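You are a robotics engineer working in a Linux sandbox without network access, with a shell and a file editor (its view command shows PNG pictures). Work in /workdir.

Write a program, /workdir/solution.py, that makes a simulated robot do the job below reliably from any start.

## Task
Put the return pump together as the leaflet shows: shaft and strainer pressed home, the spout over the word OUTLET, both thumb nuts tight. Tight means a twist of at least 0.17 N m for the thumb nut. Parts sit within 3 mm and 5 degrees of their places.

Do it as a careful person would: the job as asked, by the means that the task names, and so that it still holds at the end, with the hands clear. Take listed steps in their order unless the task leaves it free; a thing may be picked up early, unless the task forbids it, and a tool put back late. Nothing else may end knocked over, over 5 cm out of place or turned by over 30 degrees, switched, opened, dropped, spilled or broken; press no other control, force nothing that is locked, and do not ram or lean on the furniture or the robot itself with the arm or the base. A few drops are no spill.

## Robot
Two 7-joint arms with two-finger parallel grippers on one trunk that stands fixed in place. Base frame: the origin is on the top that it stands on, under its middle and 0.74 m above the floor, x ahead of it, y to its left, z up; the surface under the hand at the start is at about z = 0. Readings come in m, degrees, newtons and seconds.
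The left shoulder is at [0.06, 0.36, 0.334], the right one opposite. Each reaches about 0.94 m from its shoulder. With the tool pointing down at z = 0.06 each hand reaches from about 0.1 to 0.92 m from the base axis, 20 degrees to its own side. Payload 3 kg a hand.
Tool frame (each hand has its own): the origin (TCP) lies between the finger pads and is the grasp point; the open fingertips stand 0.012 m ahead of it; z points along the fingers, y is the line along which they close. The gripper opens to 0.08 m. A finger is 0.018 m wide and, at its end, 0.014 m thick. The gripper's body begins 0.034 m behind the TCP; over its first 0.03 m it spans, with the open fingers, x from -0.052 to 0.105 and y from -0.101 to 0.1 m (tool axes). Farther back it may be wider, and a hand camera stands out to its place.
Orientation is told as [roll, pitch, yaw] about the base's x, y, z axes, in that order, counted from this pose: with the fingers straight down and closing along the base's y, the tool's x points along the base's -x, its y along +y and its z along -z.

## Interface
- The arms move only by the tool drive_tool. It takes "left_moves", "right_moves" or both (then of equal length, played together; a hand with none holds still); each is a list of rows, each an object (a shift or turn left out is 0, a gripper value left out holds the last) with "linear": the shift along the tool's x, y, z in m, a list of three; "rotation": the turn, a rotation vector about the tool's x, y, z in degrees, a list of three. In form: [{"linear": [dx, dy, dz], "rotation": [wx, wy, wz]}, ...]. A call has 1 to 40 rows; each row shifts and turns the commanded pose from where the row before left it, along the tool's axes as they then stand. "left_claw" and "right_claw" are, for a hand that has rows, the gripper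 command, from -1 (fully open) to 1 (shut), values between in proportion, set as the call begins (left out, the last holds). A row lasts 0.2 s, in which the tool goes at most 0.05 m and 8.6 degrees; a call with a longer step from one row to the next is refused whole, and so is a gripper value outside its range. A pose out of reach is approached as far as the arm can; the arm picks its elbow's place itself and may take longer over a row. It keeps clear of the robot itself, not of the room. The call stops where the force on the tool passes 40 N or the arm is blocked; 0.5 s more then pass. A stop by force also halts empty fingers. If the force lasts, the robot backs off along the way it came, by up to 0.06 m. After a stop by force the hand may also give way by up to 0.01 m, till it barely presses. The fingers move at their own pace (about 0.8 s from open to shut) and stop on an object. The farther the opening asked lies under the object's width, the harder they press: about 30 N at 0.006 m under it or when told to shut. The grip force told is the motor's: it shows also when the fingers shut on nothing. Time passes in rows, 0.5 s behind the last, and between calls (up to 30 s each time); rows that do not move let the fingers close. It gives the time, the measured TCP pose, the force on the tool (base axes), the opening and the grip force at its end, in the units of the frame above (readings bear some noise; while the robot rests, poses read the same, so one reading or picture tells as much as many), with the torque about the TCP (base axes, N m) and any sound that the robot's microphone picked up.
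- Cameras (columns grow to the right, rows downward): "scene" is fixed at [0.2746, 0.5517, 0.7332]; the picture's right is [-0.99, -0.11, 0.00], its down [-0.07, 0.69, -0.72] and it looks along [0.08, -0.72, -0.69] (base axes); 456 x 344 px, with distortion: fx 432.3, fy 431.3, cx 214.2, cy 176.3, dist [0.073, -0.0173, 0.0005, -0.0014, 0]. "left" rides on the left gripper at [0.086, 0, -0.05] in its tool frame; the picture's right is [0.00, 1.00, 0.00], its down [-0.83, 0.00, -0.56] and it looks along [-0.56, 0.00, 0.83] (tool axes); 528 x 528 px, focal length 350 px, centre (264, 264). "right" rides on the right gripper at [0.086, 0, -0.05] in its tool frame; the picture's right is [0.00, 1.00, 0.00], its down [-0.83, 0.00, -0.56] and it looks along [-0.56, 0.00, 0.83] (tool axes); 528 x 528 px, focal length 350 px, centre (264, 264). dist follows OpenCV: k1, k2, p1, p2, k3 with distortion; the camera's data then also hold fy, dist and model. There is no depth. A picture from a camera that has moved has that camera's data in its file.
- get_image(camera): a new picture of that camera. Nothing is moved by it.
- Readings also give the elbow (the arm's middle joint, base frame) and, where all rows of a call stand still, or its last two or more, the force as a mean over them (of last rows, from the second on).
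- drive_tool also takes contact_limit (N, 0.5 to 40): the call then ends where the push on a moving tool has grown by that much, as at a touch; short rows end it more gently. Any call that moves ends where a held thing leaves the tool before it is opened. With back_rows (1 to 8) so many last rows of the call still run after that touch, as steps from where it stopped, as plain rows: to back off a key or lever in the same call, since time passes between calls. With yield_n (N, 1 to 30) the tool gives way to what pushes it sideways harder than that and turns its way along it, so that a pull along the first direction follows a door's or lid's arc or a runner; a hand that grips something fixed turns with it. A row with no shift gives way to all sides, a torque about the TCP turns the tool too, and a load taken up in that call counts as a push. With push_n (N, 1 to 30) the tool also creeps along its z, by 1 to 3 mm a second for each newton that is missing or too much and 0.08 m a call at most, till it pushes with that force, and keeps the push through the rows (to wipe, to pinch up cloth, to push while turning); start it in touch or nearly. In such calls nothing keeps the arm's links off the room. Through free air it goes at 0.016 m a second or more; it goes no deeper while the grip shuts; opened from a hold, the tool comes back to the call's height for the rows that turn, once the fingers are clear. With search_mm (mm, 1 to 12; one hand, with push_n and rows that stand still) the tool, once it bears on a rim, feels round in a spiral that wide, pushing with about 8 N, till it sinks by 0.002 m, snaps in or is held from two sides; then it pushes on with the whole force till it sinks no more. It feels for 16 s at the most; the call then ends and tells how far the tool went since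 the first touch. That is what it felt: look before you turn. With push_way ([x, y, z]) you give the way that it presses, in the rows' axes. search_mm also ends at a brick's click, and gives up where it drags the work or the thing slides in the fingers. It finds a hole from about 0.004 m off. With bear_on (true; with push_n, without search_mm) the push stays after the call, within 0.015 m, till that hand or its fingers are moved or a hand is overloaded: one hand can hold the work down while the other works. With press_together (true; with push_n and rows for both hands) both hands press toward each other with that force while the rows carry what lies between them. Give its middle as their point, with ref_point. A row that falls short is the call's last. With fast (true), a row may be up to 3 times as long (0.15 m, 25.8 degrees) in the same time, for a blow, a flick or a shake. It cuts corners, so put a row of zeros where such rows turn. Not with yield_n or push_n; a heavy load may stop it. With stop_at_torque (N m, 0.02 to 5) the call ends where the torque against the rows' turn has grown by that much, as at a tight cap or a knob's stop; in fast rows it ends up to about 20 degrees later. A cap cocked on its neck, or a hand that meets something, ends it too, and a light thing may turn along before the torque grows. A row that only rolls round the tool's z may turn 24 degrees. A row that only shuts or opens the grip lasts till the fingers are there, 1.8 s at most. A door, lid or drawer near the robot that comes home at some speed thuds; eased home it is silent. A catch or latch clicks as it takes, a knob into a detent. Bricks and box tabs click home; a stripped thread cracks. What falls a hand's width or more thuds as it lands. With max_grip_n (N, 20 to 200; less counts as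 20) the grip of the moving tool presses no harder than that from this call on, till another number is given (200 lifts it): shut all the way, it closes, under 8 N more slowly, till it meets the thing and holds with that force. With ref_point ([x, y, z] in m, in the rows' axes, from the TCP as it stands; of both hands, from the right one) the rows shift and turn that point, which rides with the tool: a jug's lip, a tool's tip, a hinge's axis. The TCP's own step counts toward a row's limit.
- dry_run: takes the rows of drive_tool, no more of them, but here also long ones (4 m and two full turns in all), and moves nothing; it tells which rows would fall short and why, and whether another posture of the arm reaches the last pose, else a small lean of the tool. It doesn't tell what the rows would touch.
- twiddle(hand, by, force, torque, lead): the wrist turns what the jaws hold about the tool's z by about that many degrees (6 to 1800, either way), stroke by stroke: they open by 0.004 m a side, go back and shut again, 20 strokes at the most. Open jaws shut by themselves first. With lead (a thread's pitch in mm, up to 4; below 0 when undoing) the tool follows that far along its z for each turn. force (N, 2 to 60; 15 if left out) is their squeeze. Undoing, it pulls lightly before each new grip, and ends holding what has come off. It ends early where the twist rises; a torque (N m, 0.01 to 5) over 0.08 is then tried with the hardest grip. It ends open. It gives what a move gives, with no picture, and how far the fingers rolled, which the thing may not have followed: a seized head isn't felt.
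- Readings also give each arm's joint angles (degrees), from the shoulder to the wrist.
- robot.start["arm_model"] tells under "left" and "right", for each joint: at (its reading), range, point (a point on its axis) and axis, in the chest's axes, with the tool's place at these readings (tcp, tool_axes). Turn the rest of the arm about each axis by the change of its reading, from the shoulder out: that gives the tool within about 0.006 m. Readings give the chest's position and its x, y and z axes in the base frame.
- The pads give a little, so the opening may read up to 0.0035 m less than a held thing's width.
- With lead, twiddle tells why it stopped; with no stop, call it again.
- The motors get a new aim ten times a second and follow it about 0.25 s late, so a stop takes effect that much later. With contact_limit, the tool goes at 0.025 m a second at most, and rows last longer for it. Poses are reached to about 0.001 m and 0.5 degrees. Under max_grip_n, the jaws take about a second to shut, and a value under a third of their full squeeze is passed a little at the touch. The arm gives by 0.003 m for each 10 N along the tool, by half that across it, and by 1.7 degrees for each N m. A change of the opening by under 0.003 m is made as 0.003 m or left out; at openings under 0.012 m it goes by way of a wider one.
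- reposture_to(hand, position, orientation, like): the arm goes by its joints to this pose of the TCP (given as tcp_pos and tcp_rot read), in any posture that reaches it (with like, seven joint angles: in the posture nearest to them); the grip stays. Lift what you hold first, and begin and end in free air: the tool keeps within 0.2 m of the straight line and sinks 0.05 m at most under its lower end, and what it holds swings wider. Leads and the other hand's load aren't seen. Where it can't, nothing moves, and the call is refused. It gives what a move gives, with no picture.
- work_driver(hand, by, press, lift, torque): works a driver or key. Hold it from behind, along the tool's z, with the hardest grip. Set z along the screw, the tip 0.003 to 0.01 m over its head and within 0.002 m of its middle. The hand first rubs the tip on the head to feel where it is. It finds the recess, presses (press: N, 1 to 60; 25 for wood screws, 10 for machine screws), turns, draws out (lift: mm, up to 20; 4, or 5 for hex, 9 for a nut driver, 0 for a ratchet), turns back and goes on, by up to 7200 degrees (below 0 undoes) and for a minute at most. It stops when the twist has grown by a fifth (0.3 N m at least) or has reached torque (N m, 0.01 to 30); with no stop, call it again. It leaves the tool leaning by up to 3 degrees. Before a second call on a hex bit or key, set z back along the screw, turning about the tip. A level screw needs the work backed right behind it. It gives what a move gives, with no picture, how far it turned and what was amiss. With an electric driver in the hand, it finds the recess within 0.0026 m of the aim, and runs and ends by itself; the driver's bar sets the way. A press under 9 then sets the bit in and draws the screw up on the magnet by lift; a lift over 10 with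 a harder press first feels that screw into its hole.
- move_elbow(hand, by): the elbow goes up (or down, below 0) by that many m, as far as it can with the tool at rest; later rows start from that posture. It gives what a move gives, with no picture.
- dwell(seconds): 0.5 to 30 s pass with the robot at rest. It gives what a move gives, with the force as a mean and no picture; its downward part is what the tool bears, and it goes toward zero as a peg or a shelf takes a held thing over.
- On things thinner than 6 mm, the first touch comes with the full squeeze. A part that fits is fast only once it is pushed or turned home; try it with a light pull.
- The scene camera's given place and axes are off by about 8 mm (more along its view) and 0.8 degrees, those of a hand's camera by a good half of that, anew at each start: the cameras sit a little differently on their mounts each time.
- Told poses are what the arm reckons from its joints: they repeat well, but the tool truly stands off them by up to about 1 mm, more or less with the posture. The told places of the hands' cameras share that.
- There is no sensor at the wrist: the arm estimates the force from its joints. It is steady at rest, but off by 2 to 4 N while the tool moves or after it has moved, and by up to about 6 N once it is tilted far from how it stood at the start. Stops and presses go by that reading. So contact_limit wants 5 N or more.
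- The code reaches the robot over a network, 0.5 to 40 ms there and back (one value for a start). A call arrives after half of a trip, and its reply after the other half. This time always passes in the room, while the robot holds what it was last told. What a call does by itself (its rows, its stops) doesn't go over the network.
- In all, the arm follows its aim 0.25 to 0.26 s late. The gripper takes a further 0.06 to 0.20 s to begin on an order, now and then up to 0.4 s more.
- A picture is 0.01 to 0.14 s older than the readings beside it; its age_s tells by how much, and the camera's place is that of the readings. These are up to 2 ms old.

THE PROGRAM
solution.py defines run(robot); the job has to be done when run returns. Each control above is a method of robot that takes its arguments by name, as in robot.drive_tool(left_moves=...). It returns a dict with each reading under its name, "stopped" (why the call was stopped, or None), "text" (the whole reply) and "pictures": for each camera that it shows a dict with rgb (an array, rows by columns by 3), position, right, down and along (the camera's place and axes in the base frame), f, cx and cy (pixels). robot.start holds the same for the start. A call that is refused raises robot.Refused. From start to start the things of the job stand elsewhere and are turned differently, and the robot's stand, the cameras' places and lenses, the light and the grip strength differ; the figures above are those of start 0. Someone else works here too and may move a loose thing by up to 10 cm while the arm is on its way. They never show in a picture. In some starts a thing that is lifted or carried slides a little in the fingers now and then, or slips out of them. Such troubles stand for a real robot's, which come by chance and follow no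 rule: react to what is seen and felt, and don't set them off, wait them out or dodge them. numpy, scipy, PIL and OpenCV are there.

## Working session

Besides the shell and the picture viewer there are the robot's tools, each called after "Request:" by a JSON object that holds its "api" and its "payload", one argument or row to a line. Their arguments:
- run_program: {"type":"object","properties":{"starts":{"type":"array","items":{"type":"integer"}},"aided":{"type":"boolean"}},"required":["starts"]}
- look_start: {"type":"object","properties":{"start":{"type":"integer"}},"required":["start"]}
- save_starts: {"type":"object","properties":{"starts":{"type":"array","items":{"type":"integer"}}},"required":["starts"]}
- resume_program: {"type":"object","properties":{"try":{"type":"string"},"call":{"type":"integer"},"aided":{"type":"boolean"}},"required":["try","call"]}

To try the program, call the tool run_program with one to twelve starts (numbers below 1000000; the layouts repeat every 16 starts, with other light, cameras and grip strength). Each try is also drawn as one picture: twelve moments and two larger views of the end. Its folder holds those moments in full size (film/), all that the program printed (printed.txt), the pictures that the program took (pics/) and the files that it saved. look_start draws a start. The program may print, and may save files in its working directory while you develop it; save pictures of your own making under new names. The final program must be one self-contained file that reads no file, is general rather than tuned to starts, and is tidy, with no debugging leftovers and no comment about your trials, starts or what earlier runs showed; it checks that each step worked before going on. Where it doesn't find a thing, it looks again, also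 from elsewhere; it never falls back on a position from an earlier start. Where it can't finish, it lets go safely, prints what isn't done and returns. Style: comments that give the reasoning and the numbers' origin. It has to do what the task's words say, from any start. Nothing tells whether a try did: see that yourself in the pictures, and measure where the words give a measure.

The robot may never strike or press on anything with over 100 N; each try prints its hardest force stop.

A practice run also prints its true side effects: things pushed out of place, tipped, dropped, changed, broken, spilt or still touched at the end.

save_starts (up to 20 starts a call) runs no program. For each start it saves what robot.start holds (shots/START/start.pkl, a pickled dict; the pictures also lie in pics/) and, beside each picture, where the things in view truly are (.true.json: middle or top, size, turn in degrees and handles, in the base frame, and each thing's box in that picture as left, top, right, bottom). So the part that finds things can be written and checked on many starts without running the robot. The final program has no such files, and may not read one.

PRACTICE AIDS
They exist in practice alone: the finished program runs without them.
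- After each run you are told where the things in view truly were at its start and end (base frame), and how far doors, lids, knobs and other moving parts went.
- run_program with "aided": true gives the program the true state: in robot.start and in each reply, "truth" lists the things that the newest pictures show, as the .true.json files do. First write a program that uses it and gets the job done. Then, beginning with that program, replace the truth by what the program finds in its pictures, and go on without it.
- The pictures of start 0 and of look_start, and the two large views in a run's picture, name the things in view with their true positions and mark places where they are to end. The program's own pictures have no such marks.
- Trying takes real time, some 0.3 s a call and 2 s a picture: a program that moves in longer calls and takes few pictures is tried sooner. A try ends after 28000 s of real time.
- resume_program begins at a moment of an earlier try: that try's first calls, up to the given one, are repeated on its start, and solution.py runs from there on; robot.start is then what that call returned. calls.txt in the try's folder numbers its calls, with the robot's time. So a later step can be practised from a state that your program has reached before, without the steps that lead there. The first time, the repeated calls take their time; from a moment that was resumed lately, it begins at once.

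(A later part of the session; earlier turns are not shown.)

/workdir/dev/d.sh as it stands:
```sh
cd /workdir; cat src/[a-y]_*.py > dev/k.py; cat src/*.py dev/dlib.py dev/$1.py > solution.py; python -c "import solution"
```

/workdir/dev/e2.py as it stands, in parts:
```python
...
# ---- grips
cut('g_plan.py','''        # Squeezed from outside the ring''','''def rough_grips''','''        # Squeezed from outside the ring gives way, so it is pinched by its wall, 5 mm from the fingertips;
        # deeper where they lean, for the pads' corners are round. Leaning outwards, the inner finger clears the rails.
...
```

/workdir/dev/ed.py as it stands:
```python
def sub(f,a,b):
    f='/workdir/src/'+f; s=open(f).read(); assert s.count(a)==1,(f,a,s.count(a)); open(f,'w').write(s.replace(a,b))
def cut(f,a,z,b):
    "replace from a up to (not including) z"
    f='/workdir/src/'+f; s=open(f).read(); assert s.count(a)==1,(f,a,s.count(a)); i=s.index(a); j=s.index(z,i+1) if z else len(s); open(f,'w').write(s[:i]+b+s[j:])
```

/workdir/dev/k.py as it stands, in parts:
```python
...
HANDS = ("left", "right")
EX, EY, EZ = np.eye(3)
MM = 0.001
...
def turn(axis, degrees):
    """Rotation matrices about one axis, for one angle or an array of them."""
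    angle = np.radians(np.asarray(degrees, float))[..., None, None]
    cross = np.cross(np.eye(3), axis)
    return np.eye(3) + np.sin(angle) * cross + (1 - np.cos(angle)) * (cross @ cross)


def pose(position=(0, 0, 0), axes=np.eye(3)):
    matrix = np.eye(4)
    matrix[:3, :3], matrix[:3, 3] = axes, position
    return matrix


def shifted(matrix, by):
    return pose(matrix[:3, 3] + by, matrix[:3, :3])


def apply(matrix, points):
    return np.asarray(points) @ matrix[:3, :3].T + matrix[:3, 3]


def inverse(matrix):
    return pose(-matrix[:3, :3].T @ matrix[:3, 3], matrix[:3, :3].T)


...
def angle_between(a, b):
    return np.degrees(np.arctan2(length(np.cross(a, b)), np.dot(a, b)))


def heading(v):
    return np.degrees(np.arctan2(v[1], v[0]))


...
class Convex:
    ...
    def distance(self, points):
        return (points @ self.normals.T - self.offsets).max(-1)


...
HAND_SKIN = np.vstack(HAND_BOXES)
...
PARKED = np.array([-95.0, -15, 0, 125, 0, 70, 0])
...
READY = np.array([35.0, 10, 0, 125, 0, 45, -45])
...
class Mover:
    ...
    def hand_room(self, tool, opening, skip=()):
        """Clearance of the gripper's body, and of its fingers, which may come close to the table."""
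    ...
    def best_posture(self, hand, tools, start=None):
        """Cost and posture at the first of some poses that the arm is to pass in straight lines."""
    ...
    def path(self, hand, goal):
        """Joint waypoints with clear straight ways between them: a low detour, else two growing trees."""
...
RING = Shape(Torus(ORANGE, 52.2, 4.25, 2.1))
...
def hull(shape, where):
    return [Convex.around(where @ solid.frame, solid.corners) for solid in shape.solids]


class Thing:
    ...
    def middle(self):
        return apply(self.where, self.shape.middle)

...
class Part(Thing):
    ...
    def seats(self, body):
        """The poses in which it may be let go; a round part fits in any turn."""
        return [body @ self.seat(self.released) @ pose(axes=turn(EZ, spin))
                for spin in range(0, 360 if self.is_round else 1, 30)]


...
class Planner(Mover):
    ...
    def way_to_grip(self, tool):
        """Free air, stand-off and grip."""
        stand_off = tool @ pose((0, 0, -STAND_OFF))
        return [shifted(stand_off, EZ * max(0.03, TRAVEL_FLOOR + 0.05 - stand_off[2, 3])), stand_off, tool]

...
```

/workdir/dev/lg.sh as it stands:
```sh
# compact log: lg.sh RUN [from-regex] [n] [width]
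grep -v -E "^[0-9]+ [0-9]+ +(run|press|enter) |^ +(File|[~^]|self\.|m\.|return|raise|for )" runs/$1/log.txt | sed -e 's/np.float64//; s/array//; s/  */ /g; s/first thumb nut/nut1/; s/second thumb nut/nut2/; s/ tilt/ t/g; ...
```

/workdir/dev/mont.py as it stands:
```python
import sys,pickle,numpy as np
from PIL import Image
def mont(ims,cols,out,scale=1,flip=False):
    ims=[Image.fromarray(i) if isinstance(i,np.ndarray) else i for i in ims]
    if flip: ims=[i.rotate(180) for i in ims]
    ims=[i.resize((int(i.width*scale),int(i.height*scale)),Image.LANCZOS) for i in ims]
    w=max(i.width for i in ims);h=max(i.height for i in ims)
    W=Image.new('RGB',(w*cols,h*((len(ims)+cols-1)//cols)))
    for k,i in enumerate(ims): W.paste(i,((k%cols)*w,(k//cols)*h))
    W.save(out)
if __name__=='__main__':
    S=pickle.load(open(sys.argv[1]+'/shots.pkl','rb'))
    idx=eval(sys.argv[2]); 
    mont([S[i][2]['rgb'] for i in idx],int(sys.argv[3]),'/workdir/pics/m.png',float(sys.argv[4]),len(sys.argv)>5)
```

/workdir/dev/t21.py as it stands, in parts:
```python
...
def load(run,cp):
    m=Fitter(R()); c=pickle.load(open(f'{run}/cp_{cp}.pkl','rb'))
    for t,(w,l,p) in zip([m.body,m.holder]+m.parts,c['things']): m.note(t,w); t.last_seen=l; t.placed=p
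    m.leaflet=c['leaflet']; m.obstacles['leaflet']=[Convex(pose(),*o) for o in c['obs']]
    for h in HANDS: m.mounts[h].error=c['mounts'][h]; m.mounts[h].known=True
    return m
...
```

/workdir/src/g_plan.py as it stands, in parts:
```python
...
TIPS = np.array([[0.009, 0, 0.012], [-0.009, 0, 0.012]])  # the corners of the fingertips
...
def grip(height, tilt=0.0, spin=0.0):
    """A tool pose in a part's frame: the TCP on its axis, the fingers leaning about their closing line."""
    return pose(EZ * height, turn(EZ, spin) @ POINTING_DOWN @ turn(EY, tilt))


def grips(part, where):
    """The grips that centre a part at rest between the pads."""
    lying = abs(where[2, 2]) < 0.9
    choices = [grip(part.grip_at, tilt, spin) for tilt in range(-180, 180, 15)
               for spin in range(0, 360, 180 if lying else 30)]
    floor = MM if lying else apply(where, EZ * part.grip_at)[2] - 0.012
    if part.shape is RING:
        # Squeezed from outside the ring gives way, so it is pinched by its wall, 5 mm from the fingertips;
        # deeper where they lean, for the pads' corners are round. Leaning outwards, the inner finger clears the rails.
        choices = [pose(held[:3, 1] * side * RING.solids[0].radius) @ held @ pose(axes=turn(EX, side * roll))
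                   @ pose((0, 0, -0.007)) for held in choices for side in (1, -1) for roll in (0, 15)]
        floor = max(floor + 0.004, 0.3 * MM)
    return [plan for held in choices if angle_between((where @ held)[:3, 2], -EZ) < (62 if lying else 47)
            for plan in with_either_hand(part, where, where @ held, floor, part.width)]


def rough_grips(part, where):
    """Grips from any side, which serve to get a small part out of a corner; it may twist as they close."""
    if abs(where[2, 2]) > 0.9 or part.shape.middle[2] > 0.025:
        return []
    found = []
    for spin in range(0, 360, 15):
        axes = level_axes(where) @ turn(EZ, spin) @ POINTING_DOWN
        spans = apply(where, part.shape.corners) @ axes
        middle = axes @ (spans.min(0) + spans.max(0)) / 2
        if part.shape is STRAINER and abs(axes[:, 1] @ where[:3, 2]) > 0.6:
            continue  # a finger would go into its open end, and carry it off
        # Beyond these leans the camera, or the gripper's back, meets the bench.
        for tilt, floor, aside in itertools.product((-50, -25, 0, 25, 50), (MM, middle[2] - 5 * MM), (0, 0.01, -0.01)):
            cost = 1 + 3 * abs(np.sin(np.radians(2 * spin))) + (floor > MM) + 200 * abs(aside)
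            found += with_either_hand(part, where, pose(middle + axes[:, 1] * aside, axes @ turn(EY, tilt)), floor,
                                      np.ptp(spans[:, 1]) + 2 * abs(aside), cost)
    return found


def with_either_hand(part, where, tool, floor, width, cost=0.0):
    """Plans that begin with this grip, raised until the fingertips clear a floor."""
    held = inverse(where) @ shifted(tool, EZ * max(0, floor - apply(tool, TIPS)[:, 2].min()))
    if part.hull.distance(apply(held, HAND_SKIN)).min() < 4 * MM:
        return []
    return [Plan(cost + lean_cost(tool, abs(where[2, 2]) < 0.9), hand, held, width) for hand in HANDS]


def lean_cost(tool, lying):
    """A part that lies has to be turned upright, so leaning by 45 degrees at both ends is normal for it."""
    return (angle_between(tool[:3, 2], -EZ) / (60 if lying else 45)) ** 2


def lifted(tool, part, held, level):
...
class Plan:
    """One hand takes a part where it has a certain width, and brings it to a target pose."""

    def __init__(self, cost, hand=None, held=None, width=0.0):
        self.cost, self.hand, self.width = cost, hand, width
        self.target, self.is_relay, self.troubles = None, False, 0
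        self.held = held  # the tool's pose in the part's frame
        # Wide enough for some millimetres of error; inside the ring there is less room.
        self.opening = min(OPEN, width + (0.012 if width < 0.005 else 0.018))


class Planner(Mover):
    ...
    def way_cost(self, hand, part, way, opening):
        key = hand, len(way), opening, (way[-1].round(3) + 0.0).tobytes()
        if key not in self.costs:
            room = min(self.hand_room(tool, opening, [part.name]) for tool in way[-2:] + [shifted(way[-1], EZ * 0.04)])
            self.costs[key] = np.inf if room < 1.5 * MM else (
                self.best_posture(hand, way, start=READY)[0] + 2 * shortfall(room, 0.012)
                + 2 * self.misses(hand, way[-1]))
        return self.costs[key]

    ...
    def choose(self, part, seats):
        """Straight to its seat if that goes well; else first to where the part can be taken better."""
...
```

View /workdir/pics/m.png

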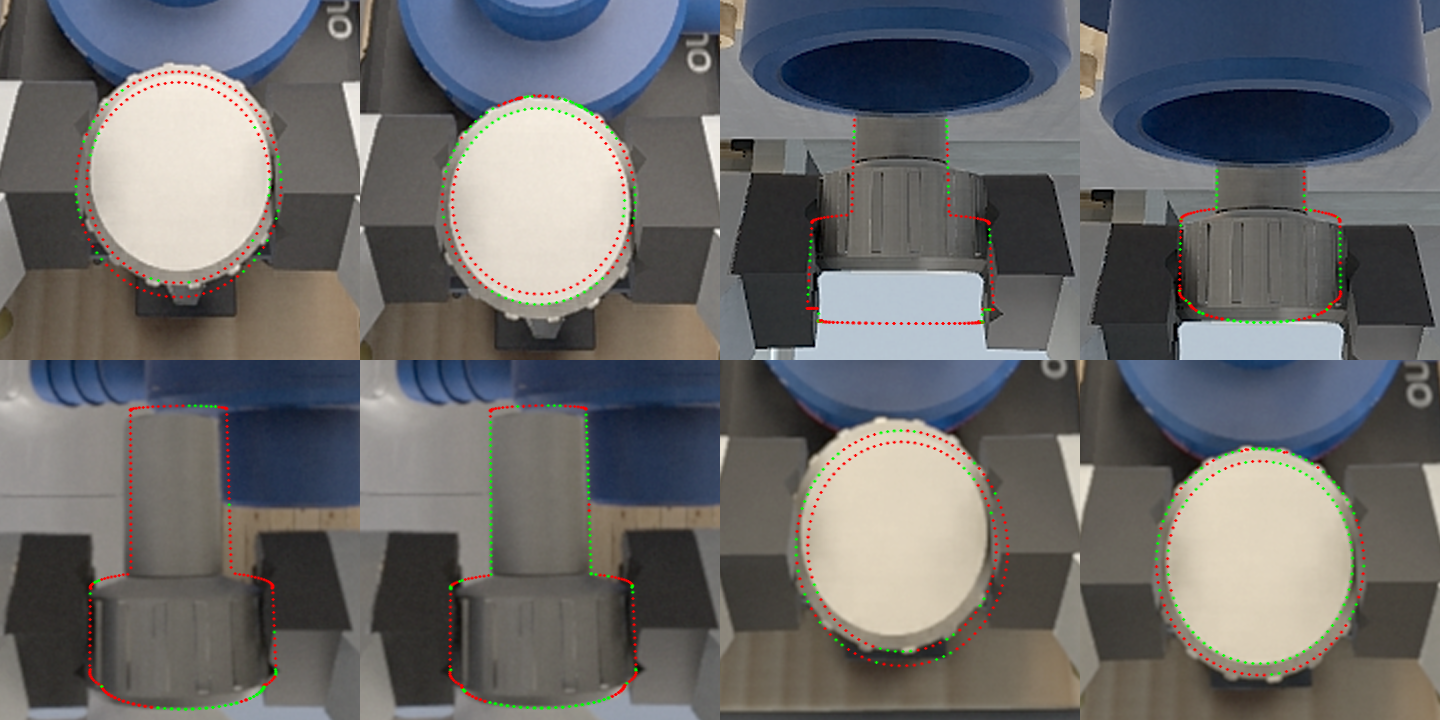

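```bash
cd /workdir/dev && python t21.py ../runs/043_start* ../runs/038_start* 2>&1 | grep -E "\|.*\|" | cut -c1-200
```

```text
start0 22 shaft prior err [ 0.2 -0.   0.6] tilt 0.2/0 | 0.92 err [3.1 5.  2.5] tilt 7.9/0 | 0.88 err [0.5 0.6 0.4] tilt 0.0/0 0.4s
tart10 22 shaft prior err [0.2 0.2 0.4] tilt 0.1/0 | 0.93 err [ 0.1  2.2 11.6] tilt 12.7/0 | 0.83 err [0.8 0.8 0.7] tilt 0.8/0 0.4s
tart11 22 shaft prior err [-1.2 -0.  -0.3] tilt 0.2/0 | 0.67 err [-1.  -0.6 -0.5] tilt 0.4/0 | 0.81 err [ 0.  -0.6  0.5] tilt 0.7/0 0.4s
tart11 55 second thumb prior err [ 1.6 -1.1 -1.1] tilt 0.5/1 | 0.81 err [ 0.3 -0.7  0.2] tilt 0.2/1 | 0.87 err [ 0.3 -0.7  0.2] tilt 0.1/1 0.4s
tart11 57 second thumb prior err [ 0.9 -0.3 -0.3] tilt 0.3/1 | 0.80 err [0.4 0.3 0.7] tilt 0.4/1 | 0.84 err [0.4 0.3 0.7] tilt 0.5/1 0.4s
tart12 22 shaft prior err [-0.3  0.2 -0.9] tilt 0.1/0 | 0.90 err [-1.1  0.7 10.4] tilt 12.9/0 | 0.77 err [-0.3 -0.7 -1.1] tilt 0.3/0 0.4s
tart14 22 shaft prior err [-1.1  0.8  0.9] tilt 0.2/0 | 0.81 err [-0.6 -0.2  0.5] tilt 0.6/0 | 0.83 err [-0.  -0.5  0.5] tilt 0.1/0 0.5s
start2 22 shaft prior err [-0.  -0.7 -0.3] tilt 0.1/0 | 0.93 err [ 1.1 -3.   8. ] tilt 7.1/0 | 0.82 err [-0.1 -1.1 -0.4] tilt 0.4/0 0.4s
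start2 47 cover prior err [ 0.   2.2 -0.4] tilt 0.0/0 | 0.82 err [-0.6  0.  -1.4] tilt 0.2/0 | 0.85 err [-0.5 -0.2 -0.9] tilt 0.5/0 1.9s
start2 49 cover prior err [ 0.6  1.4 -0.8] tilt 0.0/0 | 0.82 err [-0.3 -1.  -1.5] tilt 0.3/0 | 0.81 err [-0.1 -1.3 -0.8] tilt 0.8/0 2.1s
start2 51 cover prior err [-0.5  1.4 -1. ] tilt 0.2/0 | 0.84 err [ 0.  -0.6 -0.4] tilt 0.4/0 | 0.87 err [ 0.3 -0.8  0.3] tilt 0.4/0 2.1s
start2 53 cover prior err [0.  2.4 0.4] tilt 0.1/3 | 0.81 err [ 0.1 -0.3 -0.4] tilt 3.0/3 | 0.87 err [ 0.1 -0.4 -0.2] tilt 2.9/3 2.1s
start2 55 cover prior err [-0.1  0.5 -0.8] tilt 0.2/0 | 0.83 err [-0.9 -0.8 -1.2] tilt 0.2/0 | 0.87 err [-0.8 -1.  -0.7] tilt 0.5/0 2.1s
start2 57 cover prior err [-0.2  0.9 -0.7] tilt 0.2/0 | 0.83 err [-0.  -0.8 -1.5] tilt 0.3/0 | 0.82 err [ 0.1 -1.2 -0.8] tilt 0.8/0 2.1s
start2 68 first thumb  prior err [-0.   2.1 -5.9] tilt 0.2/1 | 0.37 err [ 0.1 15.5  2.2] tilt 19.0/1 | 0.85 err [ 0.2 -0.   0.6] tilt 2.4/1 0.4s
start4 22 shaft prior err [-1.4 -0.2 -0.2] tilt 0.1/0 | 0.64 err [-0.9 -0.6 -0.7] tilt 0.4/0 | 0.74 err [-0.4 -0.6 -0.4] tilt 0.2/0 0.5s
start4 27 impeller prior err [ -78.3  183.1 -123.7] tilt 0.2/0 | 0.06 err [ -78.1  183.2 -123.8] tilt 0.5/0 | 0.09 err [ -78.2  183.1 -124. ] tilt 1.0/0 0.7s
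start4 63 first thumb  prior err [-1.1 -1.3  0.5] tilt 0.3/6 | 0.71 err [-0.5 -0.8  0.6] tilt 0.4/6 | 0.71 err [-0.4 -0.7  0.6] tilt 0.5/6 0.4s
start4 88 strainer prior err [ 1.3 -0.8 -0. ] tilt 0.3/1 | 0.82 err [ 1.8 -0.4  0.3] tilt 0.2/1 | 0.67 err [ 1.1 -0.2  0.2] tilt 1.0/1 0.4s
start4 90 strainer prior err [ 0.6 -0.7  0.6] tilt 0.3/1 | 0.80 err [ 1.1 -1.   0.4] tilt 0.9/1 | 0.85 err [ 0.3 -0.6  0.4] tilt 0.3/1 0.4s
start8 22 shaft prior err [-0.7  0.1 -0.5] tilt 0.1/0 | 0.88 err [0.2 0.4 0.3] tilt 0.1/0 | 0.86 err [-0.5  0.9 -0.4] tilt 0.5/0 0.5s
start1 22 shaft prior err [-0.3  0.3  0.8] tilt 0.2/0 | 0.86 err [ 0.  -0.2  0.9] tilt 0.2/0 | 0.86 err [-0.3 -0.   0.8] tilt 0.4/0 0.6s
start1 28 impeller prior err [0.6 1.  0.4] tilt 0.1/0 | 0.74 err [0.5 1.2 0.4] tilt 0.2/0 | 0.76 err [0.5 1.  0.2] tilt 0.1/0 0.8s
tart13 22 shaft prior err [-0.   0.7 -1.3] tilt 0.2/1 | 0.22 err [-0.1  0.6 -1.2] tilt 0.1/1 | 0.79 err [-0.1  0.6 -1.5] tilt 0.1/1 0.4s
tart13 24 shaft prior err [ 0.1  0.1 -0.7] tilt 0.1/1 | 0.22 err [ 0.   0.2 -0.7] tilt 0.2/1 | 0.88 err [ 0.1  0.2 -0.7] tilt 0.2/1 0.4s
tart13 26 shaft prior err [-0.   0.2 -0.9] tilt 0.2/1 | 0.20 err [-0.   0.3 -0.9] tilt 0.4/1 | 0.80 err [-0.1  0.3 -0.8] tilt 0.4/1 0.4s
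tart13 28 shaft prior err [-0.   0.5 -1. ] tilt 0.2/1 | 0.08 err [ 6.8 -3.4  0.4] tilt 11.3/1 | 0.82 err [-0.   0.5 -0.9] tilt 0.5/1 0.4s
tart13 34 impeller prior err [-0.6 -0.8 -1.5] tilt 0.3/0 | 0.66 err [-0.6 -0.1 -1.8] tilt 0.4/0 | 0.65 err [-0.6 -0.5 -1.7] tilt 0.3/0 0.7s
start3 22 shaft prior err [ 0.7  0.  -0.2] tilt 0.3/0 | 0.00 err [ 1.3 -0.2 -0.1] tilt 0.3/0 | 0.79 err [ 1.4 -0.6 -0. ] tilt 0.3/0 0.4s
start5 22 shaft prior err [-1.4  0.3  1. ] tilt 0.1/0 | 0.70 err [-0.6 -0.1  0.7] tilt 0.8/0 | 0.78 err [-0.3 -0.2  0.6] tilt 0.4/0 0.5s
start5 107 impeller prior err [-0.4 -0.2 -0.4] tilt 0.2/0 | 0.77 err [-0.6 -0.1 -0.2] tilt 0.3/0 | 0.76 err [-0.6 -0.  -0.3] tilt 0.3/0 0.7s
start7 22 shaft prior err [ 1.1 -0.8  0.9] tilt 0.0/0 | 0.99 err [ 1.8 -1.9  9.7] tilt 8.7/0 | 0.89 err [0.8 0.1 1.3] tilt 0.4/0 0.4s
start9 22 shaft prior err [1.6 0.6 0.1] tilt 0.1/0 | 0.89 err [4.2 2.7 7.2] tilt 8.1/0 | 0.88 err [ 1.3  1.  -0.2] tilt 0.4/0 0.4s
start9 28 impeller prior err [ 0.2  0.6 -1.6] tilt 0.3/0 | 0.82 err [ 0.1  0.7 -0.9] tilt 0.4/0 | 0.77 err [-0.1  0.2 -1.2] tilt 0.6/0 0.8s
```

```bash
cd /workdir && for r in runs/043_* runs/038_*; do echo $r $(grep -c "ENTER True" $r/log.txt) $(grep -c "ENTER False" $r/log.txt) $(grep -E "END" $r/log.txt | cut -c1-150); done; grep -h -B3 "ENTER False" runs/043_*/log.txt | grep -E "ENTER" | head -20
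```

```text
runs/043_start0 6 0 734 1158 END ['strainer not fitted'] cpu 145
runs/043_start10 7 0 739 1076 END [] cpu 65
runs/043_start11 7 5 871 1410 END [] cpu 246
runs/043_start12 7 0 905 1282 END [] cpu 81
runs/043_start14 1 0 647 994 END ['impeller not fitted', 'seal ring not fitted', 'cover not fitted', 'first thumb nut not fitted', 'second thumb nut not fitted', 'strainer
runs/043_start2 7 14 972 1810 END [] cpu 739
runs/043_start4 8 3 931 1457 END [] cpu 148
runs/043_start8 7 0 729 1078 END [] cpu 79
runs/038_start1 7 1
runs/038_start13 2 4
runs/038_start3 2 0
runs/038_start5 6 1
runs/038_start7 5 0
runs/038_start9 2 1
535 859   ENTER False level 102.9 off [0.2 0.4]
545 901   ENTER False level 102.3 off [-0.3  0.5]
558 951   ENTER False level 101.0 off [-0.5  1.4]
578 974   ENTER False level 102.4 off [-0.7 -0. ]
592 998   ENTER False level 101.6 off [-0.1  0.3]
257 445   ENTER False level 100.6 off [-0.2  0.9]
267 489   ENTER False level 100.2 off [-0.5  0.7]
278 540   ENTER False level 97.9 off [-3.8  3.3]
294 589   ENTER False level 103.5 off [-1.   0.6]
302 629   ENTER False level 103.8 off [0.5 0.2]
311 680   ENTER False level 97.3 off [ 2.4 -4.4]
324 724   ENTER False level 103.3 off [0.5 0.2]
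332 764   ENTER False level 103.5 off [-0.7  0.6]
341 821   ENTER False level 100.5 off [-3.3  1.6]
395 896   ENTER False level 103.2 off [-0.7  0.8]
413 925   ENTER False level 103.8 off [0.2 1.3]
432 964   ENTER False level 94.5 off [ 4.4 -7.7]
456 1002   ENTER False level 102.8 off [0.2 0.7]
474 1034   ENTER False level 103.0 off [-0.2  0.8]
470 750   ENTER False level 102.6 off [0.9 0.4]
```

```bash
cd /workdir && awk '$1>=520 && $1<=625' runs/043_start11/log.txt | sed -e 's/np.float64//; s/array//; s/  */ /g; s/second thumb nut/nut2/' | cut -c1-200 | head -90
```

```text
527 848 inhand 1 0.7 est [ 291.2 -162.5 132.8] tilt 0.3 | true-est [-0.2 -2.5 -1.8] tilt 1 z [0.113, 0.15] moved(tool) [-2.6 -0.1 2. ] [ 0.1 0.3 -0.1] pump [-0.5 -0.4 0.6] shot 49
528 849 enter left [ 290.5 -171.6 144. ] F ('inst', [-1.6, 2.3, 1.3]) T 0.06 gap 0.0232 
529 851 enter left [ 290.3 -171.8 135. ] F [-2.8, 0.82, 1.03] T -0.01 gap 0.0232 
530 852 enter left [ 290.3 -171.9 135.1] F ('inst', [-2.7, 0.8, 0.9]) T 0.0 gap 0.0232 
531 854 ! enter left [ 290.6 -171.4 132.6] F ('inst', [-2.3, 1.7, 0.9]) T 0.08 gap 0.0232 stopped in row 5 (left hand): the force on the tool changed by as much as was asked; the c 
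532 855 enter left [ 290.6 -171.4 132.6] F [-2.29, 1.8, 0.47] T 0.09 gap 0.0232 
533 856 enter left [ 290.6 -171.3 132.5] F [-2.58, 2.24, 3.1] T 0.08 gap 0.0232 
534 858 enter left [ 290.5 -171.3 132.5] F [-2.82, 2.91, 5.74] T 0.08 gap 0.0232 
535 859 enter left [ 290.5 -171.2 132.3] F [-3.13, 3.6, 8.31] T 0.08 gap 0.0232 
535 859 ENTER False level 102.9 off [0.2 0.4]
537 860 inhand 1 0.69 est [ 290.3 -166.1 131.9] tilt 0.2 | true-est [-0.3 -1.9 -0.9] tilt 1 z [0.112, 0.149] moved(tool) [ 0.5 0. -0.4] [-0. 0. 0.] pump [-0.4 -0.3 0.5] shot 50
537 860 inhand 1 0.69 est [ 290.3 -166.1 131.9] tilt 0.2 | true-est [-0.3 -1.9 -0.9] tilt 1 z [0.112, 0.149] moved(tool) [ 0.5 0. -0.4] [-0. 0. 0.] pump [-0.4 -0.3 0.5] shot 50
538 891 enter left [ 290.2 -171.1 142.6] F ('inst', [-0.3, 0.8, -0.8]) T 0.14 gap 0.0232 
539 894 enter left [ 290. -170.9 135.3] F [-1.58, 0.59, 0.36] T 0.14 gap 0.0232 
540 894 enter left [ 290. -170.9 135.3] F ('inst', [-1.7, 0.6, 0.3]) T 0.13 gap 0.0232 
541 896 ! enter left [ 290.2 -170.8 132.4] F ('inst', [-0.5, 1.0, 1.3]) T 0.19 gap 0.0232 stopped in row 5 (left hand): the force on the tool changed by as much as was asked; the c 
542 897 enter left [ 290.4 -171. 132.6] F [-1.82, 3.04, 1.76] T 0.11 gap 0.0232 
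543 898 enter left [ 290.4 -170.8 132.5] F [-2.04, 3.48, 3.26] T 0.1 gap 0.0232 
544 900 enter left [ 290.3 -170.7 132.3] F [-2.28, 3.98, 5.71] T 0.1 gap 0.0232 
545 901 enter left [ 290.2 -170.5 132. ] F [-2.43, 4.54, 8.36] T 0.09 gap 0.0232 
545 901 ENTER False level 102.3 off [-0.3 0.5]
547 903 inhand 1 0.69 est [ 289.8 -165.8 132.1] tilt 0.3 | true-est [ 0.2 -2.2 -1.1] tilt 1 z [0.112, 0.149] moved(tool) [ 0. 0.2 -0.2] [-0. -0.1 0.1] pump [-0.6 -0.2 -0.3] shot 51
547 903 inhand 1 0.69 est [ 289.8 -165.8 132.1] tilt 0.3 | true-est [ 0.2 -2.2 -1.1] tilt 1 z [0.112, 0.149] moved(tool) [ 0. 0.2 -0.2] [-0. -0.1 0.1] pump [-0.6 -0.2 -0.3] shot 51
548 934 enter left [ 291.2 -170.9 142.6] F ('inst', [-1.8, 1.4, 0.0]) T 0.05 gap 0.0232 
549 936 enter left [ 290.7 -171.5 134. ] F [0.03, 2.3, 1.43] T 0.22 gap 0.0232 
550 937 enter left [ 290.8 -169.8 134.5] F ('inst', [-1.1, 1.9, 1.7]) T 0.09 gap 0.0232 
551 938 ! enter left [ 290.5 -170.1 131.8] F ('inst', [-2.7, 1.1, 1.8]) T 0.04 gap 0.0232 stopped in row 4 (left hand): the force on the tool changed by as much as was asked; the c 
552 939 enter left [ 290.7 -170.1 132. ] F [-2.43, 1.07, 1.71] T 0.04 gap 0.0232 
553 941 enter left [ 290.6 -170.2 131.9] F [-2.57, 1.49, 4.37] T 0.04 gap 0.0232 
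554 942 enter left [ 290.1 -169.3 129.7] F [-3.2, 2.32, 4.87] T 0.13 gap 0.0232 
555 944 enter left [ 290.1 -169.4 129.7] F [-4.16, 4.25, 6.22] T 0.12 gap 0.0232 
556 945 enter left [ 290.1 -169.4 129.7] F [-1.16, 3.59, 8.16] T 0.12 gap 0.0232 
557 946 enter left [ 290.1 -169.3 129.7] F [-2.52, 2.18, 10.28] T 0.12 gap 0.0232 
558 951 ! enter left [ 290.1 -169.3 129.7] F [-2.33, 1.26, 9.96] T 0.01 gap 0.0232 stopped in row 1 (left hand): it sank and bears again, or is held from two sides; the comm 20.0, -330.0]|the left too
558 951 ENTER False level 101.0 off [-0.5 1.4]
559 952 TROUBLE nut2 it does not go onto its seat ['mount']
570 963 inhand 1 0.65 est [ 291.1 -165.3 131.2] tilt 0.4 | true-est [ 1.9 -0.7 -1.2] tilt 0 z [0.111, 0.148] moved(tool) [0.3 0. 0.1] [-0. 0.4 0. ] pump [-0.9 -0.6 0.6] shot 52
571 964 enter left [ 294.9 -168.5 142.3] F ('inst', [-0.3, 2.2, 1.4]) T 0.42 gap 0.0232 
572 966 enter left [ 294.8 -168.6 135.5] F [-2.14, 2.27, 1.66] T 0.47 gap 0.0232 
573 967 enter left [ 294.8 -168.6 135.6] F [-2.18, 2.25, 1.68] T 0.47 gap 0.0232 
574 968 ! enter left [ 294.6 -168.5 132.7] F ('inst', [-0.4, 3.5, 1.9]) T 0.67 gap 0.0232 stopped in row 5 (left hand): the force on the tool changed by as much as was asked; the c 
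575 970 enter left [ 294.6 -168.5 132.7] F [-0.55, 3.47, 1.54] T 0.67 gap 0.0232 
576 971 enter left [ 294.5 -168.5 132.6] F [-0.67, 4.12, 4.21] T 0.68 gap 0.0232 
577 972 enter left [ 294.4 -168.5 132.4] F [-0.94, 4.84, 6.93] T 0.67 gap 0.0232 
578 974 enter left [ 294.1 -168.6 132.2] F [-3.28, 6.62, 10.05] T 0.59 gap 0.0232 
578 974 ENTER False level 102.4 off [-0.7 -0. ]
580 975 inhand 1 0.7 est [ 290.2 -166. 131.3] tilt 0.6 | true-est [ 0.8 -1. -0.3] tilt 1 z [0.112, 0.149] moved(tool) [ 1.3 -0.3 -0. ] [ 0. -0.1 -0.1] pump [-0.1 -0.6 0.9] shot 53
588 992 inhand 2 0.8 est [ 290.4 -166.1 131.1] tilt 0.5 | true-est [ 0.6 -0.9 -0.1] tilt 1 z [0.112, 0.149] moved(tool) [ 1.4 -0.3 -0.3] [ 0. -0. -0.1] pump [-0.1 -0.6 0.9] shot 54
589 993 enter left [ 294.8 -169.2 143. ] F ('inst', [-1.2, 1.2, -0.6]) T 0.37 gap 0.0232 
590 995 enter left [ 295. -168.4 137.1] F [-1.5, 0.59, 0.64] T 0.38 gap 0.0232 
591 996 enter left [ 295. -168.4 137.1] F ('inst', [-1.4, 0.5, 0.7]) T 0.38 gap 0.0232 
592 998 ! enter left [ 294.6 -168.1 132.7] F [-2.56, 3.92, 7.91] T 0.53 gap 0.0232 stopped in row 7 (left hand): the force on the tool changed by as much as was asked; the c 
592 998 ENTER False level 101.6 off [-0.1 0.3]
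594 999 inhand 1 0.73 est [ 291.2 -166. 131.6] tilt 0.4 | true-est [0.8 0. 0.4] tilt 1 z [0.113, 0.15] moved(tool) [0.8 0.3 0.2] [-0. -0.2 0.1] pump [-0. -0.8 0.5] shot 55
603 1016 inhand 2 0.8 est [ 291.3 -166.1 131.6] tilt 0.4 | true-est [0.7 0.1 0.4] tilt 1 z [0.113, 0.15] moved(tool) [0.8 0.3 0.1] [-0. -0. 0.1] pump [-0. -0.8 0.5] shot 56
604 1017 enter left [ 294.8 -168. 144.3] F ('inst', [-1.7, 1.6, 0.9]) T 0.39 gap 0.0232 
605 1019 enter left [ 295.4 -168.2 137.1] F [-1.7, 1.76, -0.29] T 0.43 gap 0.0232 
606 1020 enter left [ 293.8 -168.1 137.5] F ('inst', [-0.4, 1.7, 1.1]) T 0.45 gap 0.0232 
607 1022 ! enter left [ 293.3 -167.7 129.8] F [-1.76, 3.56, 3.62] T 0.48 gap 0.0232 stopped in row 7 (left hand): the force on the tool changed by as much as was asked; the c 
607 1022 ENTER True level 98.3 off [-1.4 0.5]
608 1023 press left [ 293.3 -167.7 129.8] F [-0.93, 2.78, 4.31] T 0.5 gap 0.0232 
609 1024 press left [ 293.4 -167.7 129.8] F [-1.23, 3.59, 7.06] T 0.51 gap 0.0232 
609 1024 PRESS True level 98.3
614 1028 TROUBLE nut2 the left hand did not arrive: out of reach ['mount', 'let_go', 'withdraw', 'glide']
620 1035 onpump nut2 1 0.99 [0.2 0.3 0.3] est [ 291.4 -165.5 117.6] tilt 0.5 | true-est [-1.4 -0.5 -0.6] tilt 0 z [0.099, 0.135] shot 57
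620 1035 CHECKPOINT 5 cpu 217
624 1042 run left [ 291.5 -165.3 191.1] F [0.17, 0.9, 0.99] T 0.12 gap 0.0362 
```

```bash
cd /workdir/dev && cat t25.py; timeout 500 python t25.py 2>&1 | tail -30; ls ../shots ../pics | head -60
```

```text
from t21 import *
for run in sys.argv[1:]:
    m=load(run,'1'); p=m.ring; out=[]
    for h in HANDS: m.now[h+'_joint angles']=PARKED
    print(run,p.middle.round(3),round(heading(p.where[:3,0])))
    for phi in range(0,360,15):
      for flip in (1,-1):
        for tilt in range(-45,46,15):
          for roll in (-15,0,15,25):
            held=grip(p.grip_at,tilt,phi+90*flip)
            held=pose(held[:3,1]*-flip*RING.solids[0].radius)@held@pose(axes=turn(EX,-flip*roll))@pose((0,0,-0.007))
            T=p.where@held; low=apply(T,TIPS)[:,2].min(); T=shifted(T,EZ*max(0,0.013-low))
            way=m.way_to_grip(T)
            room=min(m.hand_room(t,o,[p.name]) for t in way[-2:] for o in (0.016,0.004))
            if room<0: continue
            for h in HANDS:
                c=m.best_posture(h,way,READY)[0]
                if c<20: out.append((round(c+lean_cost(T,False),1),h,'phi',round(heading(held[:3,3]+held[:3,2]*0.007)),'tilt',tilt,'roll',roll,'room',round(room*1000,1)))
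    for o in sorted(out)[:10]: print('  ',*o)
../pics:
a.png
all_scene.png
m.png

../shots:
0
1
10
11
12
13
14
15
2
3
4
5
6
7
8
9
```

```bash
cd /workdir/dev && timeout 550 python t25.py ../runs/038_start3 ../runs/038_start13 2>&1 | tail -30; ls ../runs/*_start6/; python - <<'E'
import sys; sys.path.insert(0,'.')
from mont import mont
import cv2,glob
ims=[cv2.resize(cv2.imread(glob.glob(f'../shots/{s}/pics/*scene.png')[0])[...,::-1],None,fx=1.5,fy=1.5) for s in (3,6,13,15)]
mont(ims,2,'../pics/m.png')
E
```

```text
../runs/038_start3 [0.152 0.472 0.021] -116
   5.1 left phi -165 tilt 45 roll 0 room 0.3
../runs/038_start13 [0.184 0.493 0.022] -129
   2.7 left phi -165 tilt 45 roll 0 room 0.4
   3.7 left phi 165 tilt 45 roll 0 room 0.3
   4.4 left phi 180 tilt 0 roll 15 room 0.6
   4.5 left phi 180 tilt 45 roll 0 room 2.2
../runs/007_start6/:
calls.txt
film
film.png
pics
printed.txt
shots.pkl
solution.py

../runs/035_start6/:
calls.txt
film
film.png
pics
printed.txt
shots.pkl
solution.py
state.pkl
```

View /workdir/pics/m.png

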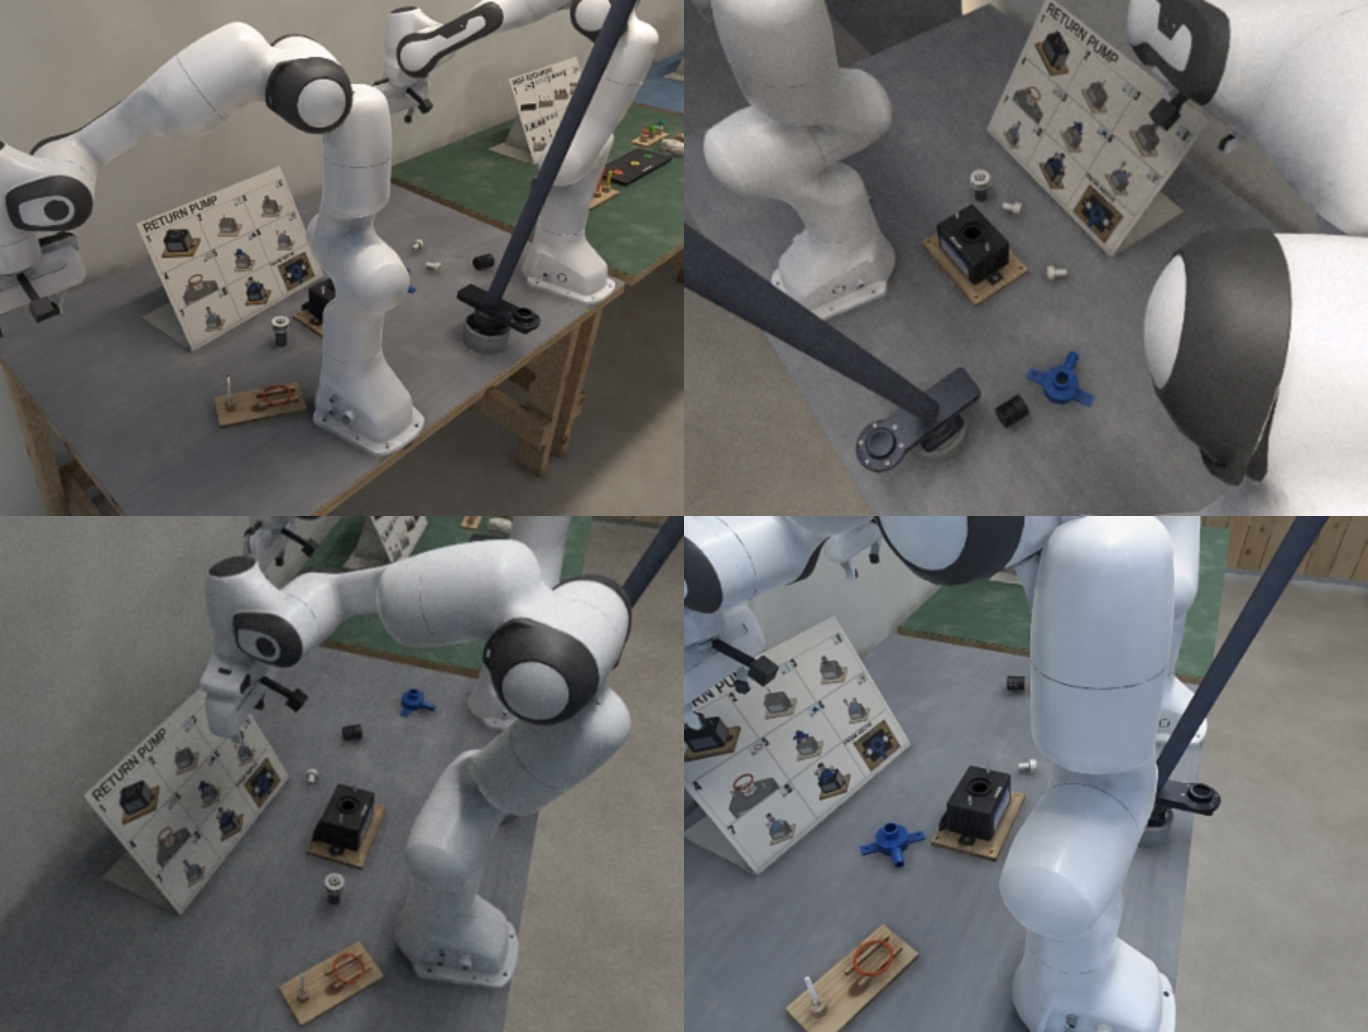

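```bash
cd /workdir/dev && python - <<'E'
from ed import *
# ring pinches
cut('g_plan.py','def grips(part, where):','def rough_grips','''def grips(part, where):
    """The grips that centre a part at rest between the pads."""
    lying = abs(where[2, 2]) < 0.9
    choices = [grip(part.grip_at, tilt, spin) for tilt in range(-180, 180, 15)
               for spin in range(0, 360, 180 if lying else 30)]
    choices = [held for held in choices if angle_between((where @ held)[:3, 2], -EZ) < (62 if lying else 47)]
    bottom, height = apply(where, part.shape.corners)[:, 2].min(), apply(where, EZ * part.grip_at)[2]
    if part.shape is RING:
        return [plan for held in choices for plan in pinches(part, where, held, height)]
    floor = bottom + MM if lying else height - 0.012
    return [plan for held in choices for plan in with_either_hand(part, where, where @ held, floor, part.width)]


def pinches(ring, where, held, height):
    """Squeezed from outside the ring gives way, so it is pinched by its wall, 5 mm from the fingertips.

    Between the rails they can reach 8 mm below its middle. Where it overhangs a rail they lean outwards
    by 22 degrees, the slope from that rail to the board's edge, and can reach 4 mm below.
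    """
    found = []
    for side, (roll, depth, cost) in itertools.product((1, -1), ((0, 0.008, 0), (22, 0.004, 1))):
        wall = pose(held[:3, 1] * side * RING.solids[0].radius) @ held
        tool = where @ wall @ pose(axes=turn(EX, side * roll)) @ pose((0, 0, -0.007))
        found += with_either_hand(ring, where, tool, max(height - depth, 0.3 * MM), ring.width, cost)
    return found


''')
cut('g_plan.py','def with_either_hand','def lean_cost','''def with_either_hand(part, where, tool, floor, width, cost=0.0):
    """Plans that begin with this grip, raised until the fingertips clear a floor."""
    raised = max(0, floor - apply(tool, TIPS)[:, 2].min())
    held = inverse(where) @ shifted(tool, EZ * raised)
    if part.hull.distance(apply(held, HAND_SKIN)).min() < 4 * MM:
        return []
    # On a thin part every millimetre of pad counts, so the fingers are to feel for that floor.
    sink = min(raised, 3 * MM) if width < 0.007 else 0.0
    cost += lean_cost(tool, abs(where[2, 2]) < 0.9) + (sink > 0) * raised / 0.006
    return [Plan(cost, hand, held, width, sink) for hand in HANDS]


''')
sub('g_plan.py','''held=None, width=0.0):
        self.cost, self.hand, self.width = cost, hand, width''','''held=None, width=0.0, sink=0.0):
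        self.cost, self.hand, self.width, self.sink = cost, hand, width, sink''')
sub('g_plan.py','room < 1.5 * MM else','room < (0.5 if part.shape is RING else 1.5) * MM else')
E
sh d.sh x5; cat > t32.py <<'E'
from t21 import *
for run in sys.argv[1:]:
    m=load(run,'1'); p=m.ring
    for h in HANDS: m.now[h+'_joint angles']=PARKED
    t=time.time(); pl=m.choose(p,p.seats(m.body.where))
    if not pl: print(run,'none',time.time()-t); continue
    T=p.where@pl.held; h=pl.held
    print(run,p.middle.round(3),round(pl.cost,1),pl.hand,pl.is_relay,'phi',round(heading(h[:3,3]+h[:3,2]*0.007)),'lean',round(angle_between(T[:3,2],-EZ)),'roll',round(np.degrees(np.arcsin(T[2,1]))),'tips',(apply(T,TIPS)[:,2]*1000).round(1),'sink',round(pl.sink*1000,1),'room',round(m.hand_room(T,pl.opening,[p.name])*1000,1),f'{time.time()-t:.1f}s')
E
python t32.py ../runs/038_start{3,13,1,7,5} ../runs/043_start{0,2,4,8,10,11,12}
```

```text
../runs/038_start3 [0.152 0.472 0.021] 7.5 left False phi 180 lean 49 roll -15 tips [29.3 16.6] sink 3.0 room 1.1 27.9s
../runs/038_start13 [0.184 0.493 0.022] 6.5 left False phi 180 lean 49 roll -15 tips [30.3 17.6] sink 3.0 room 1.2 14.7s
../runs/038_start1 [0.121 0.164 0.02 ] 3.8 right False phi 0 lean 15 roll 0 tips [17.9 13.2] sink 0 room 2.6 6.2s
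../runs/038_start7 [0.372 0.315 0.02 ] 3.0 right False phi -180 lean 0 roll 0 tips [15.4 15.4] sink 0 room 3.5 4.5s
../runs/038_start5 [0.216 0.32  0.02 ] 3.9 right False phi 0 lean 15 roll 0 tips [12.9 17.5] sink 0 room 2.6 4.9s
../runs/043_start0 [0.145 0.077 0.021] 3.9 right False phi 90 lean 22 roll 22 tips [16.5 16.5] sink 0.6 room 1.0 6.8s
../runs/043_start2 [0.353 0.368 0.022] 3.0 right False phi 0 lean 0 roll 0 tips [16.6 16.6] sink 0 room 3.5 5.4s
../runs/043_start4 [0.128 0.134 0.021] 3.8 right False phi 90 lean 22 roll 22 tips [17. 17.] sink 0.6 room 1.2 7.3s
../runs/043_start8 [0.185 0.2   0.021] 3.0 right False phi 0 lean 0 roll 0 tips [15.8 15.8] sink 0 room 3.3 5.8s
../runs/043_start10 [0.268 0.167 0.02 ] 2.9 right False phi 180 lean 0 roll 0 tips [15.4 15.4] sink 0 room 3.3 6.3s
../runs/043_start11 [0.247 0.218 0.021] 3.8 right False phi 0 lean 15 roll 0 tips [18.5 13.8] sink 0 room 2.7 8.2s
../runs/043_start12 [0.255 0.188 0.022] 2.7 right False phi 180 lean 0 roll 0 tips [16.8 16.8] sink 0 room 3.4 5.2s
```

```bash
cd /workdir/dev && cat > t33.py <<'E'
from t21 import *
for run in sys.argv[1:]:
    m=load(run,'1'); p=m.ring; out=[]
    for h in HANDS: m.now[h+'_joint angles']=PARKED
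    for pl in grips(p,p.where):
        if pl.hand!='left': continue
        T=p.where@pl.held; h=pl.held; way=m.way_to_grip(T)
        room=min(m.hand_room(t,pl.opening,[p.name]) for t in way[-2:])
        if room<-0.003: continue
        c=m.best_posture('left',way,READY)[0]
        out.append((round(min(c,99)+pl.cost,1),round(c,1),'phi',round(heading(h[:3,3]+h[:3,2]*0.007)),'lean',round(angle_between(T[:3,2],-EZ)),'roll',round(np.degrees(np.arcsin(T[2,1]))),'tips',tuple((apply(T,TIPS)[:,2]*1000).round(1).tolist()),'room',round(room*1000,1)))
    print(run)
    for o in sorted(out)[:12]: print('  ',*o)
E
python t33.py ../runs/038_start{3,13}
```

```text
../runs/038_start3
   3.4 2.1 phi -120 lean 45 roll 0 tips (25.3, 12.6) room -2.1
   3.9 2.6 phi 120 lean 45 roll 0 tips (25.3, 12.6) room -2.2
   4.0 2.7 phi -150 lean 45 roll 0 tips (25.3, 12.6) room -2.3
   4.3 3.0 phi 90 lean 45 roll 0 tips (25.3, 12.6) room -1.8
   4.5 1.4 phi -150 lean 49 roll -15 tips (29.3, 16.6) room -2.3
   4.5 1.4 phi 90 lean 49 roll 15 tips (29.3, 16.6) room 0.2
   4.8 1.7 phi 120 lean 49 roll 15 tips (29.3, 16.6) room 0.2
   4.8 1.7 phi 150 lean 49 roll 15 tips (29.3, 16.6) room -2.4
   4.8 1.7 phi 180 lean 49 roll -15 tips (29.3, 16.6) room 1.1
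   4.9 2.5 phi -150 lean 37 roll -19 tips (25.6, 16.6) room -2.3
   5.0 1.9 phi -120 lean 49 roll -15 tips (29.3, 16.6) room 0.3
   5.1 2.6 phi -150 lean 37 roll 19 tips (16.6, 25.6) room -2.3
../runs/038_start13
   2.4 1.1 phi -120 lean 45 roll 0 tips (26.3, 13.6) room -2.2
   2.5 1.2 phi -150 lean 45 roll 0 tips (26.3, 13.6) room -2.2
   2.5 1.2 phi 120 lean 45 roll 0 tips (26.3, 13.6) room -2.1
   2.9 1.6 phi 60 lean 45 roll 0 tips (26.3, 13.6) room -2.2
   2.9 1.6 phi 150 lean 45 roll 0 tips (26.3, 13.6) room -2.3
   3.0 2.4 phi -120 lean 30 roll 0 tips (22.6, 13.6) room -1.8
   3.2 1.9 phi -60 lean 45 roll 0 tips (26.3, 13.6) room -2.3
   3.2 1.9 phi 90 lean 45 roll 0 tips (26.3, 13.6) room -1.9
   3.3 2.0 phi -90 lean 45 roll 0 tips (26.3, 13.6) room -1.8
   3.4 2.8 phi 90 lean 30 roll 0 tips (22.6, 13.6) room -1.9
   3.5 3.0 phi 120 lean 30 roll 0 tips (22.6, 13.6) room -1.9
   3.6 3.0 phi 60 lean 30 roll 0 tips (13.6, 22.6) room -2.4
```

```bash
cd /workdir/dev && python - <<'E'
from ed import *
cut('g_plan.py','def grips(part, where):','def rough_grips','''def grips(part, where):
    """The grips that centre a part at rest between the pads."""
    if part.shape is RING:
        return pinches(part, where)
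    lying = abs(where[2, 2]) < 0.9
    tools = [where @ grip(part.grip_at, tilt, spin) for tilt in range(-180, 180, 15)
             for spin in range(0, 360, 180 if lying else 30)]
    floor = apply(where, part.shape.corners)[:, 2].min() + MM if lying else apply(where, EZ * part.grip_at)[2] - 0.012
    return [plan for tool in tools if angle_between(tool[:3, 2], -EZ) < (62 if lying else 47)
            for plan in with_either_hand(part, where, tool, floor, part.width)]


def pinches(ring, where):
    """Squeezed from outside the ring gives way, so it is pinched by its wall, 5 mm from the fingertips.

    Between the rails they can reach 8 mm below its middle. Where it overhangs a rail they lean outwards
    by 22 degrees, the slope from that rail to the board's edge, and can reach 4 mm below.
    """
    found = []
    for spin, side, tilt, (roll, depth, cost) in itertools.product(
            range(0, 360, 30), (1, -1), range(-45, 46, 15), ((0, 0.008, 0), (22, 0.004, 1.5))):
        wall = where @ grip(ring.grip_at, 0, spin) @ pose(EY * side * RING.solids[0].radius)
        tool = wall @ pose(axes=turn(EX, side * roll) @ turn(EY, tilt)) @ pose((0, 0, -0.007))
        found += with_either_hand(ring, where, tool, max(wall[2, 3] - depth, 0.3 * MM), ring.width, cost)
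    return found


''')
E
sh d.sh x5; python t33.py ../runs/038_start{3,13}; python t32.py ../runs/038_start{3,13} ../runs/043_start{0,4}
```

```text
../runs/038_start3
   3.4 2.1 phi -120 lean 45 roll 0 tips (25.3, 12.6) room -2.1
   3.9 2.6 phi 120 lean 45 roll 0 tips (25.3, 12.6) room -2.2
   4.0 2.7 phi -150 lean 45 roll 0 tips (25.3, 12.6) room -2.3
   4.3 3.0 phi 90 lean 45 roll 0 tips (25.3, 12.6) room -1.8
   5.0 1.4 phi 90 lean 49 roll 22 tips (28.4, 16.6) room -0.0
   5.3 4.0 phi -90 lean 45 roll 0 tips (25.3, 12.6) room -1.9
   5.5 2.7 phi -150 lean 37 roll -22 tips (24.9, 16.6) room -2.1
   5.5 4.2 phi 60 lean 45 roll 0 tips (25.3, 12.6) room -2.3
   5.8 2.3 phi 180 lean 49 roll -22 tips (28.4, 16.6) room -1.3
   5.8 2.9 phi -150 lean 37 roll 22 tips (16.6, 24.9) room -2.1
   5.8 2.9 phi -120 lean 37 roll -22 tips (24.9, 16.6) room -1.3
   5.9 3.1 phi 120 lean 37 roll 22 tips (24.9, 16.6) room -1.3
../runs/038_start13
   2.4 1.1 phi -120 lean 45 roll 0 tips (26.3, 13.6) room -2.2
   2.5 1.2 phi -150 lean 45 roll 0 tips (26.3, 13.6) room -2.2
   2.5 1.2 phi 120 lean 45 roll 0 tips (26.3, 13.6) room -2.1
   2.9 1.6 phi 60 lean 45 roll 0 tips (26.3, 13.6) room -2.2
   2.9 1.6 phi 150 lean 45 roll 0 tips (26.3, 13.6) room -2.3
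   3.0 2.4 phi -120 lean 30 roll 0 tips (22.6, 13.6) room -1.8
   3.2 1.9 phi -60 lean 45 roll 0 tips (26.3, 13.6) room -2.3
   3.2 1.9 phi 90 lean 45 roll 0 tips (26.3, 13.6) room -1.9
   3.3 2.0 phi -90 lean 45 roll 0 tips (26.3, 13.6) room -1.8
   3.4 2.8 phi 90 lean 30 roll 0 tips (22.6, 13.6) room -1.9
   3.5 3.0 phi 120 lean 30 roll 0 tips (22.6, 13.6) room -1.9
   3.6 3.0 phi 60 lean 30 roll 0 tips (13.6, 22.6) room -2.4
../runs/038_start3 none 26.601298332214355
../runs/038_start13 [0.184 0.493 0.022] 8.0 left False phi 90 lean 37 roll 22 tips [25.9 17.6] sink 3.0 room 0.5 30.2s
../runs/043_start0 [0.145 0.077 0.021] 4.0 right False phi 180 lean 15 roll 0 tips [18.  13.3] sink 0 room 2.3 8.9s
../runs/043_start4 [0.128 0.134 0.021] 3.8 right False phi 0 lean 15 roll 0 tips [18.5 13.8] sink 0 room 2.6 7.2s
```

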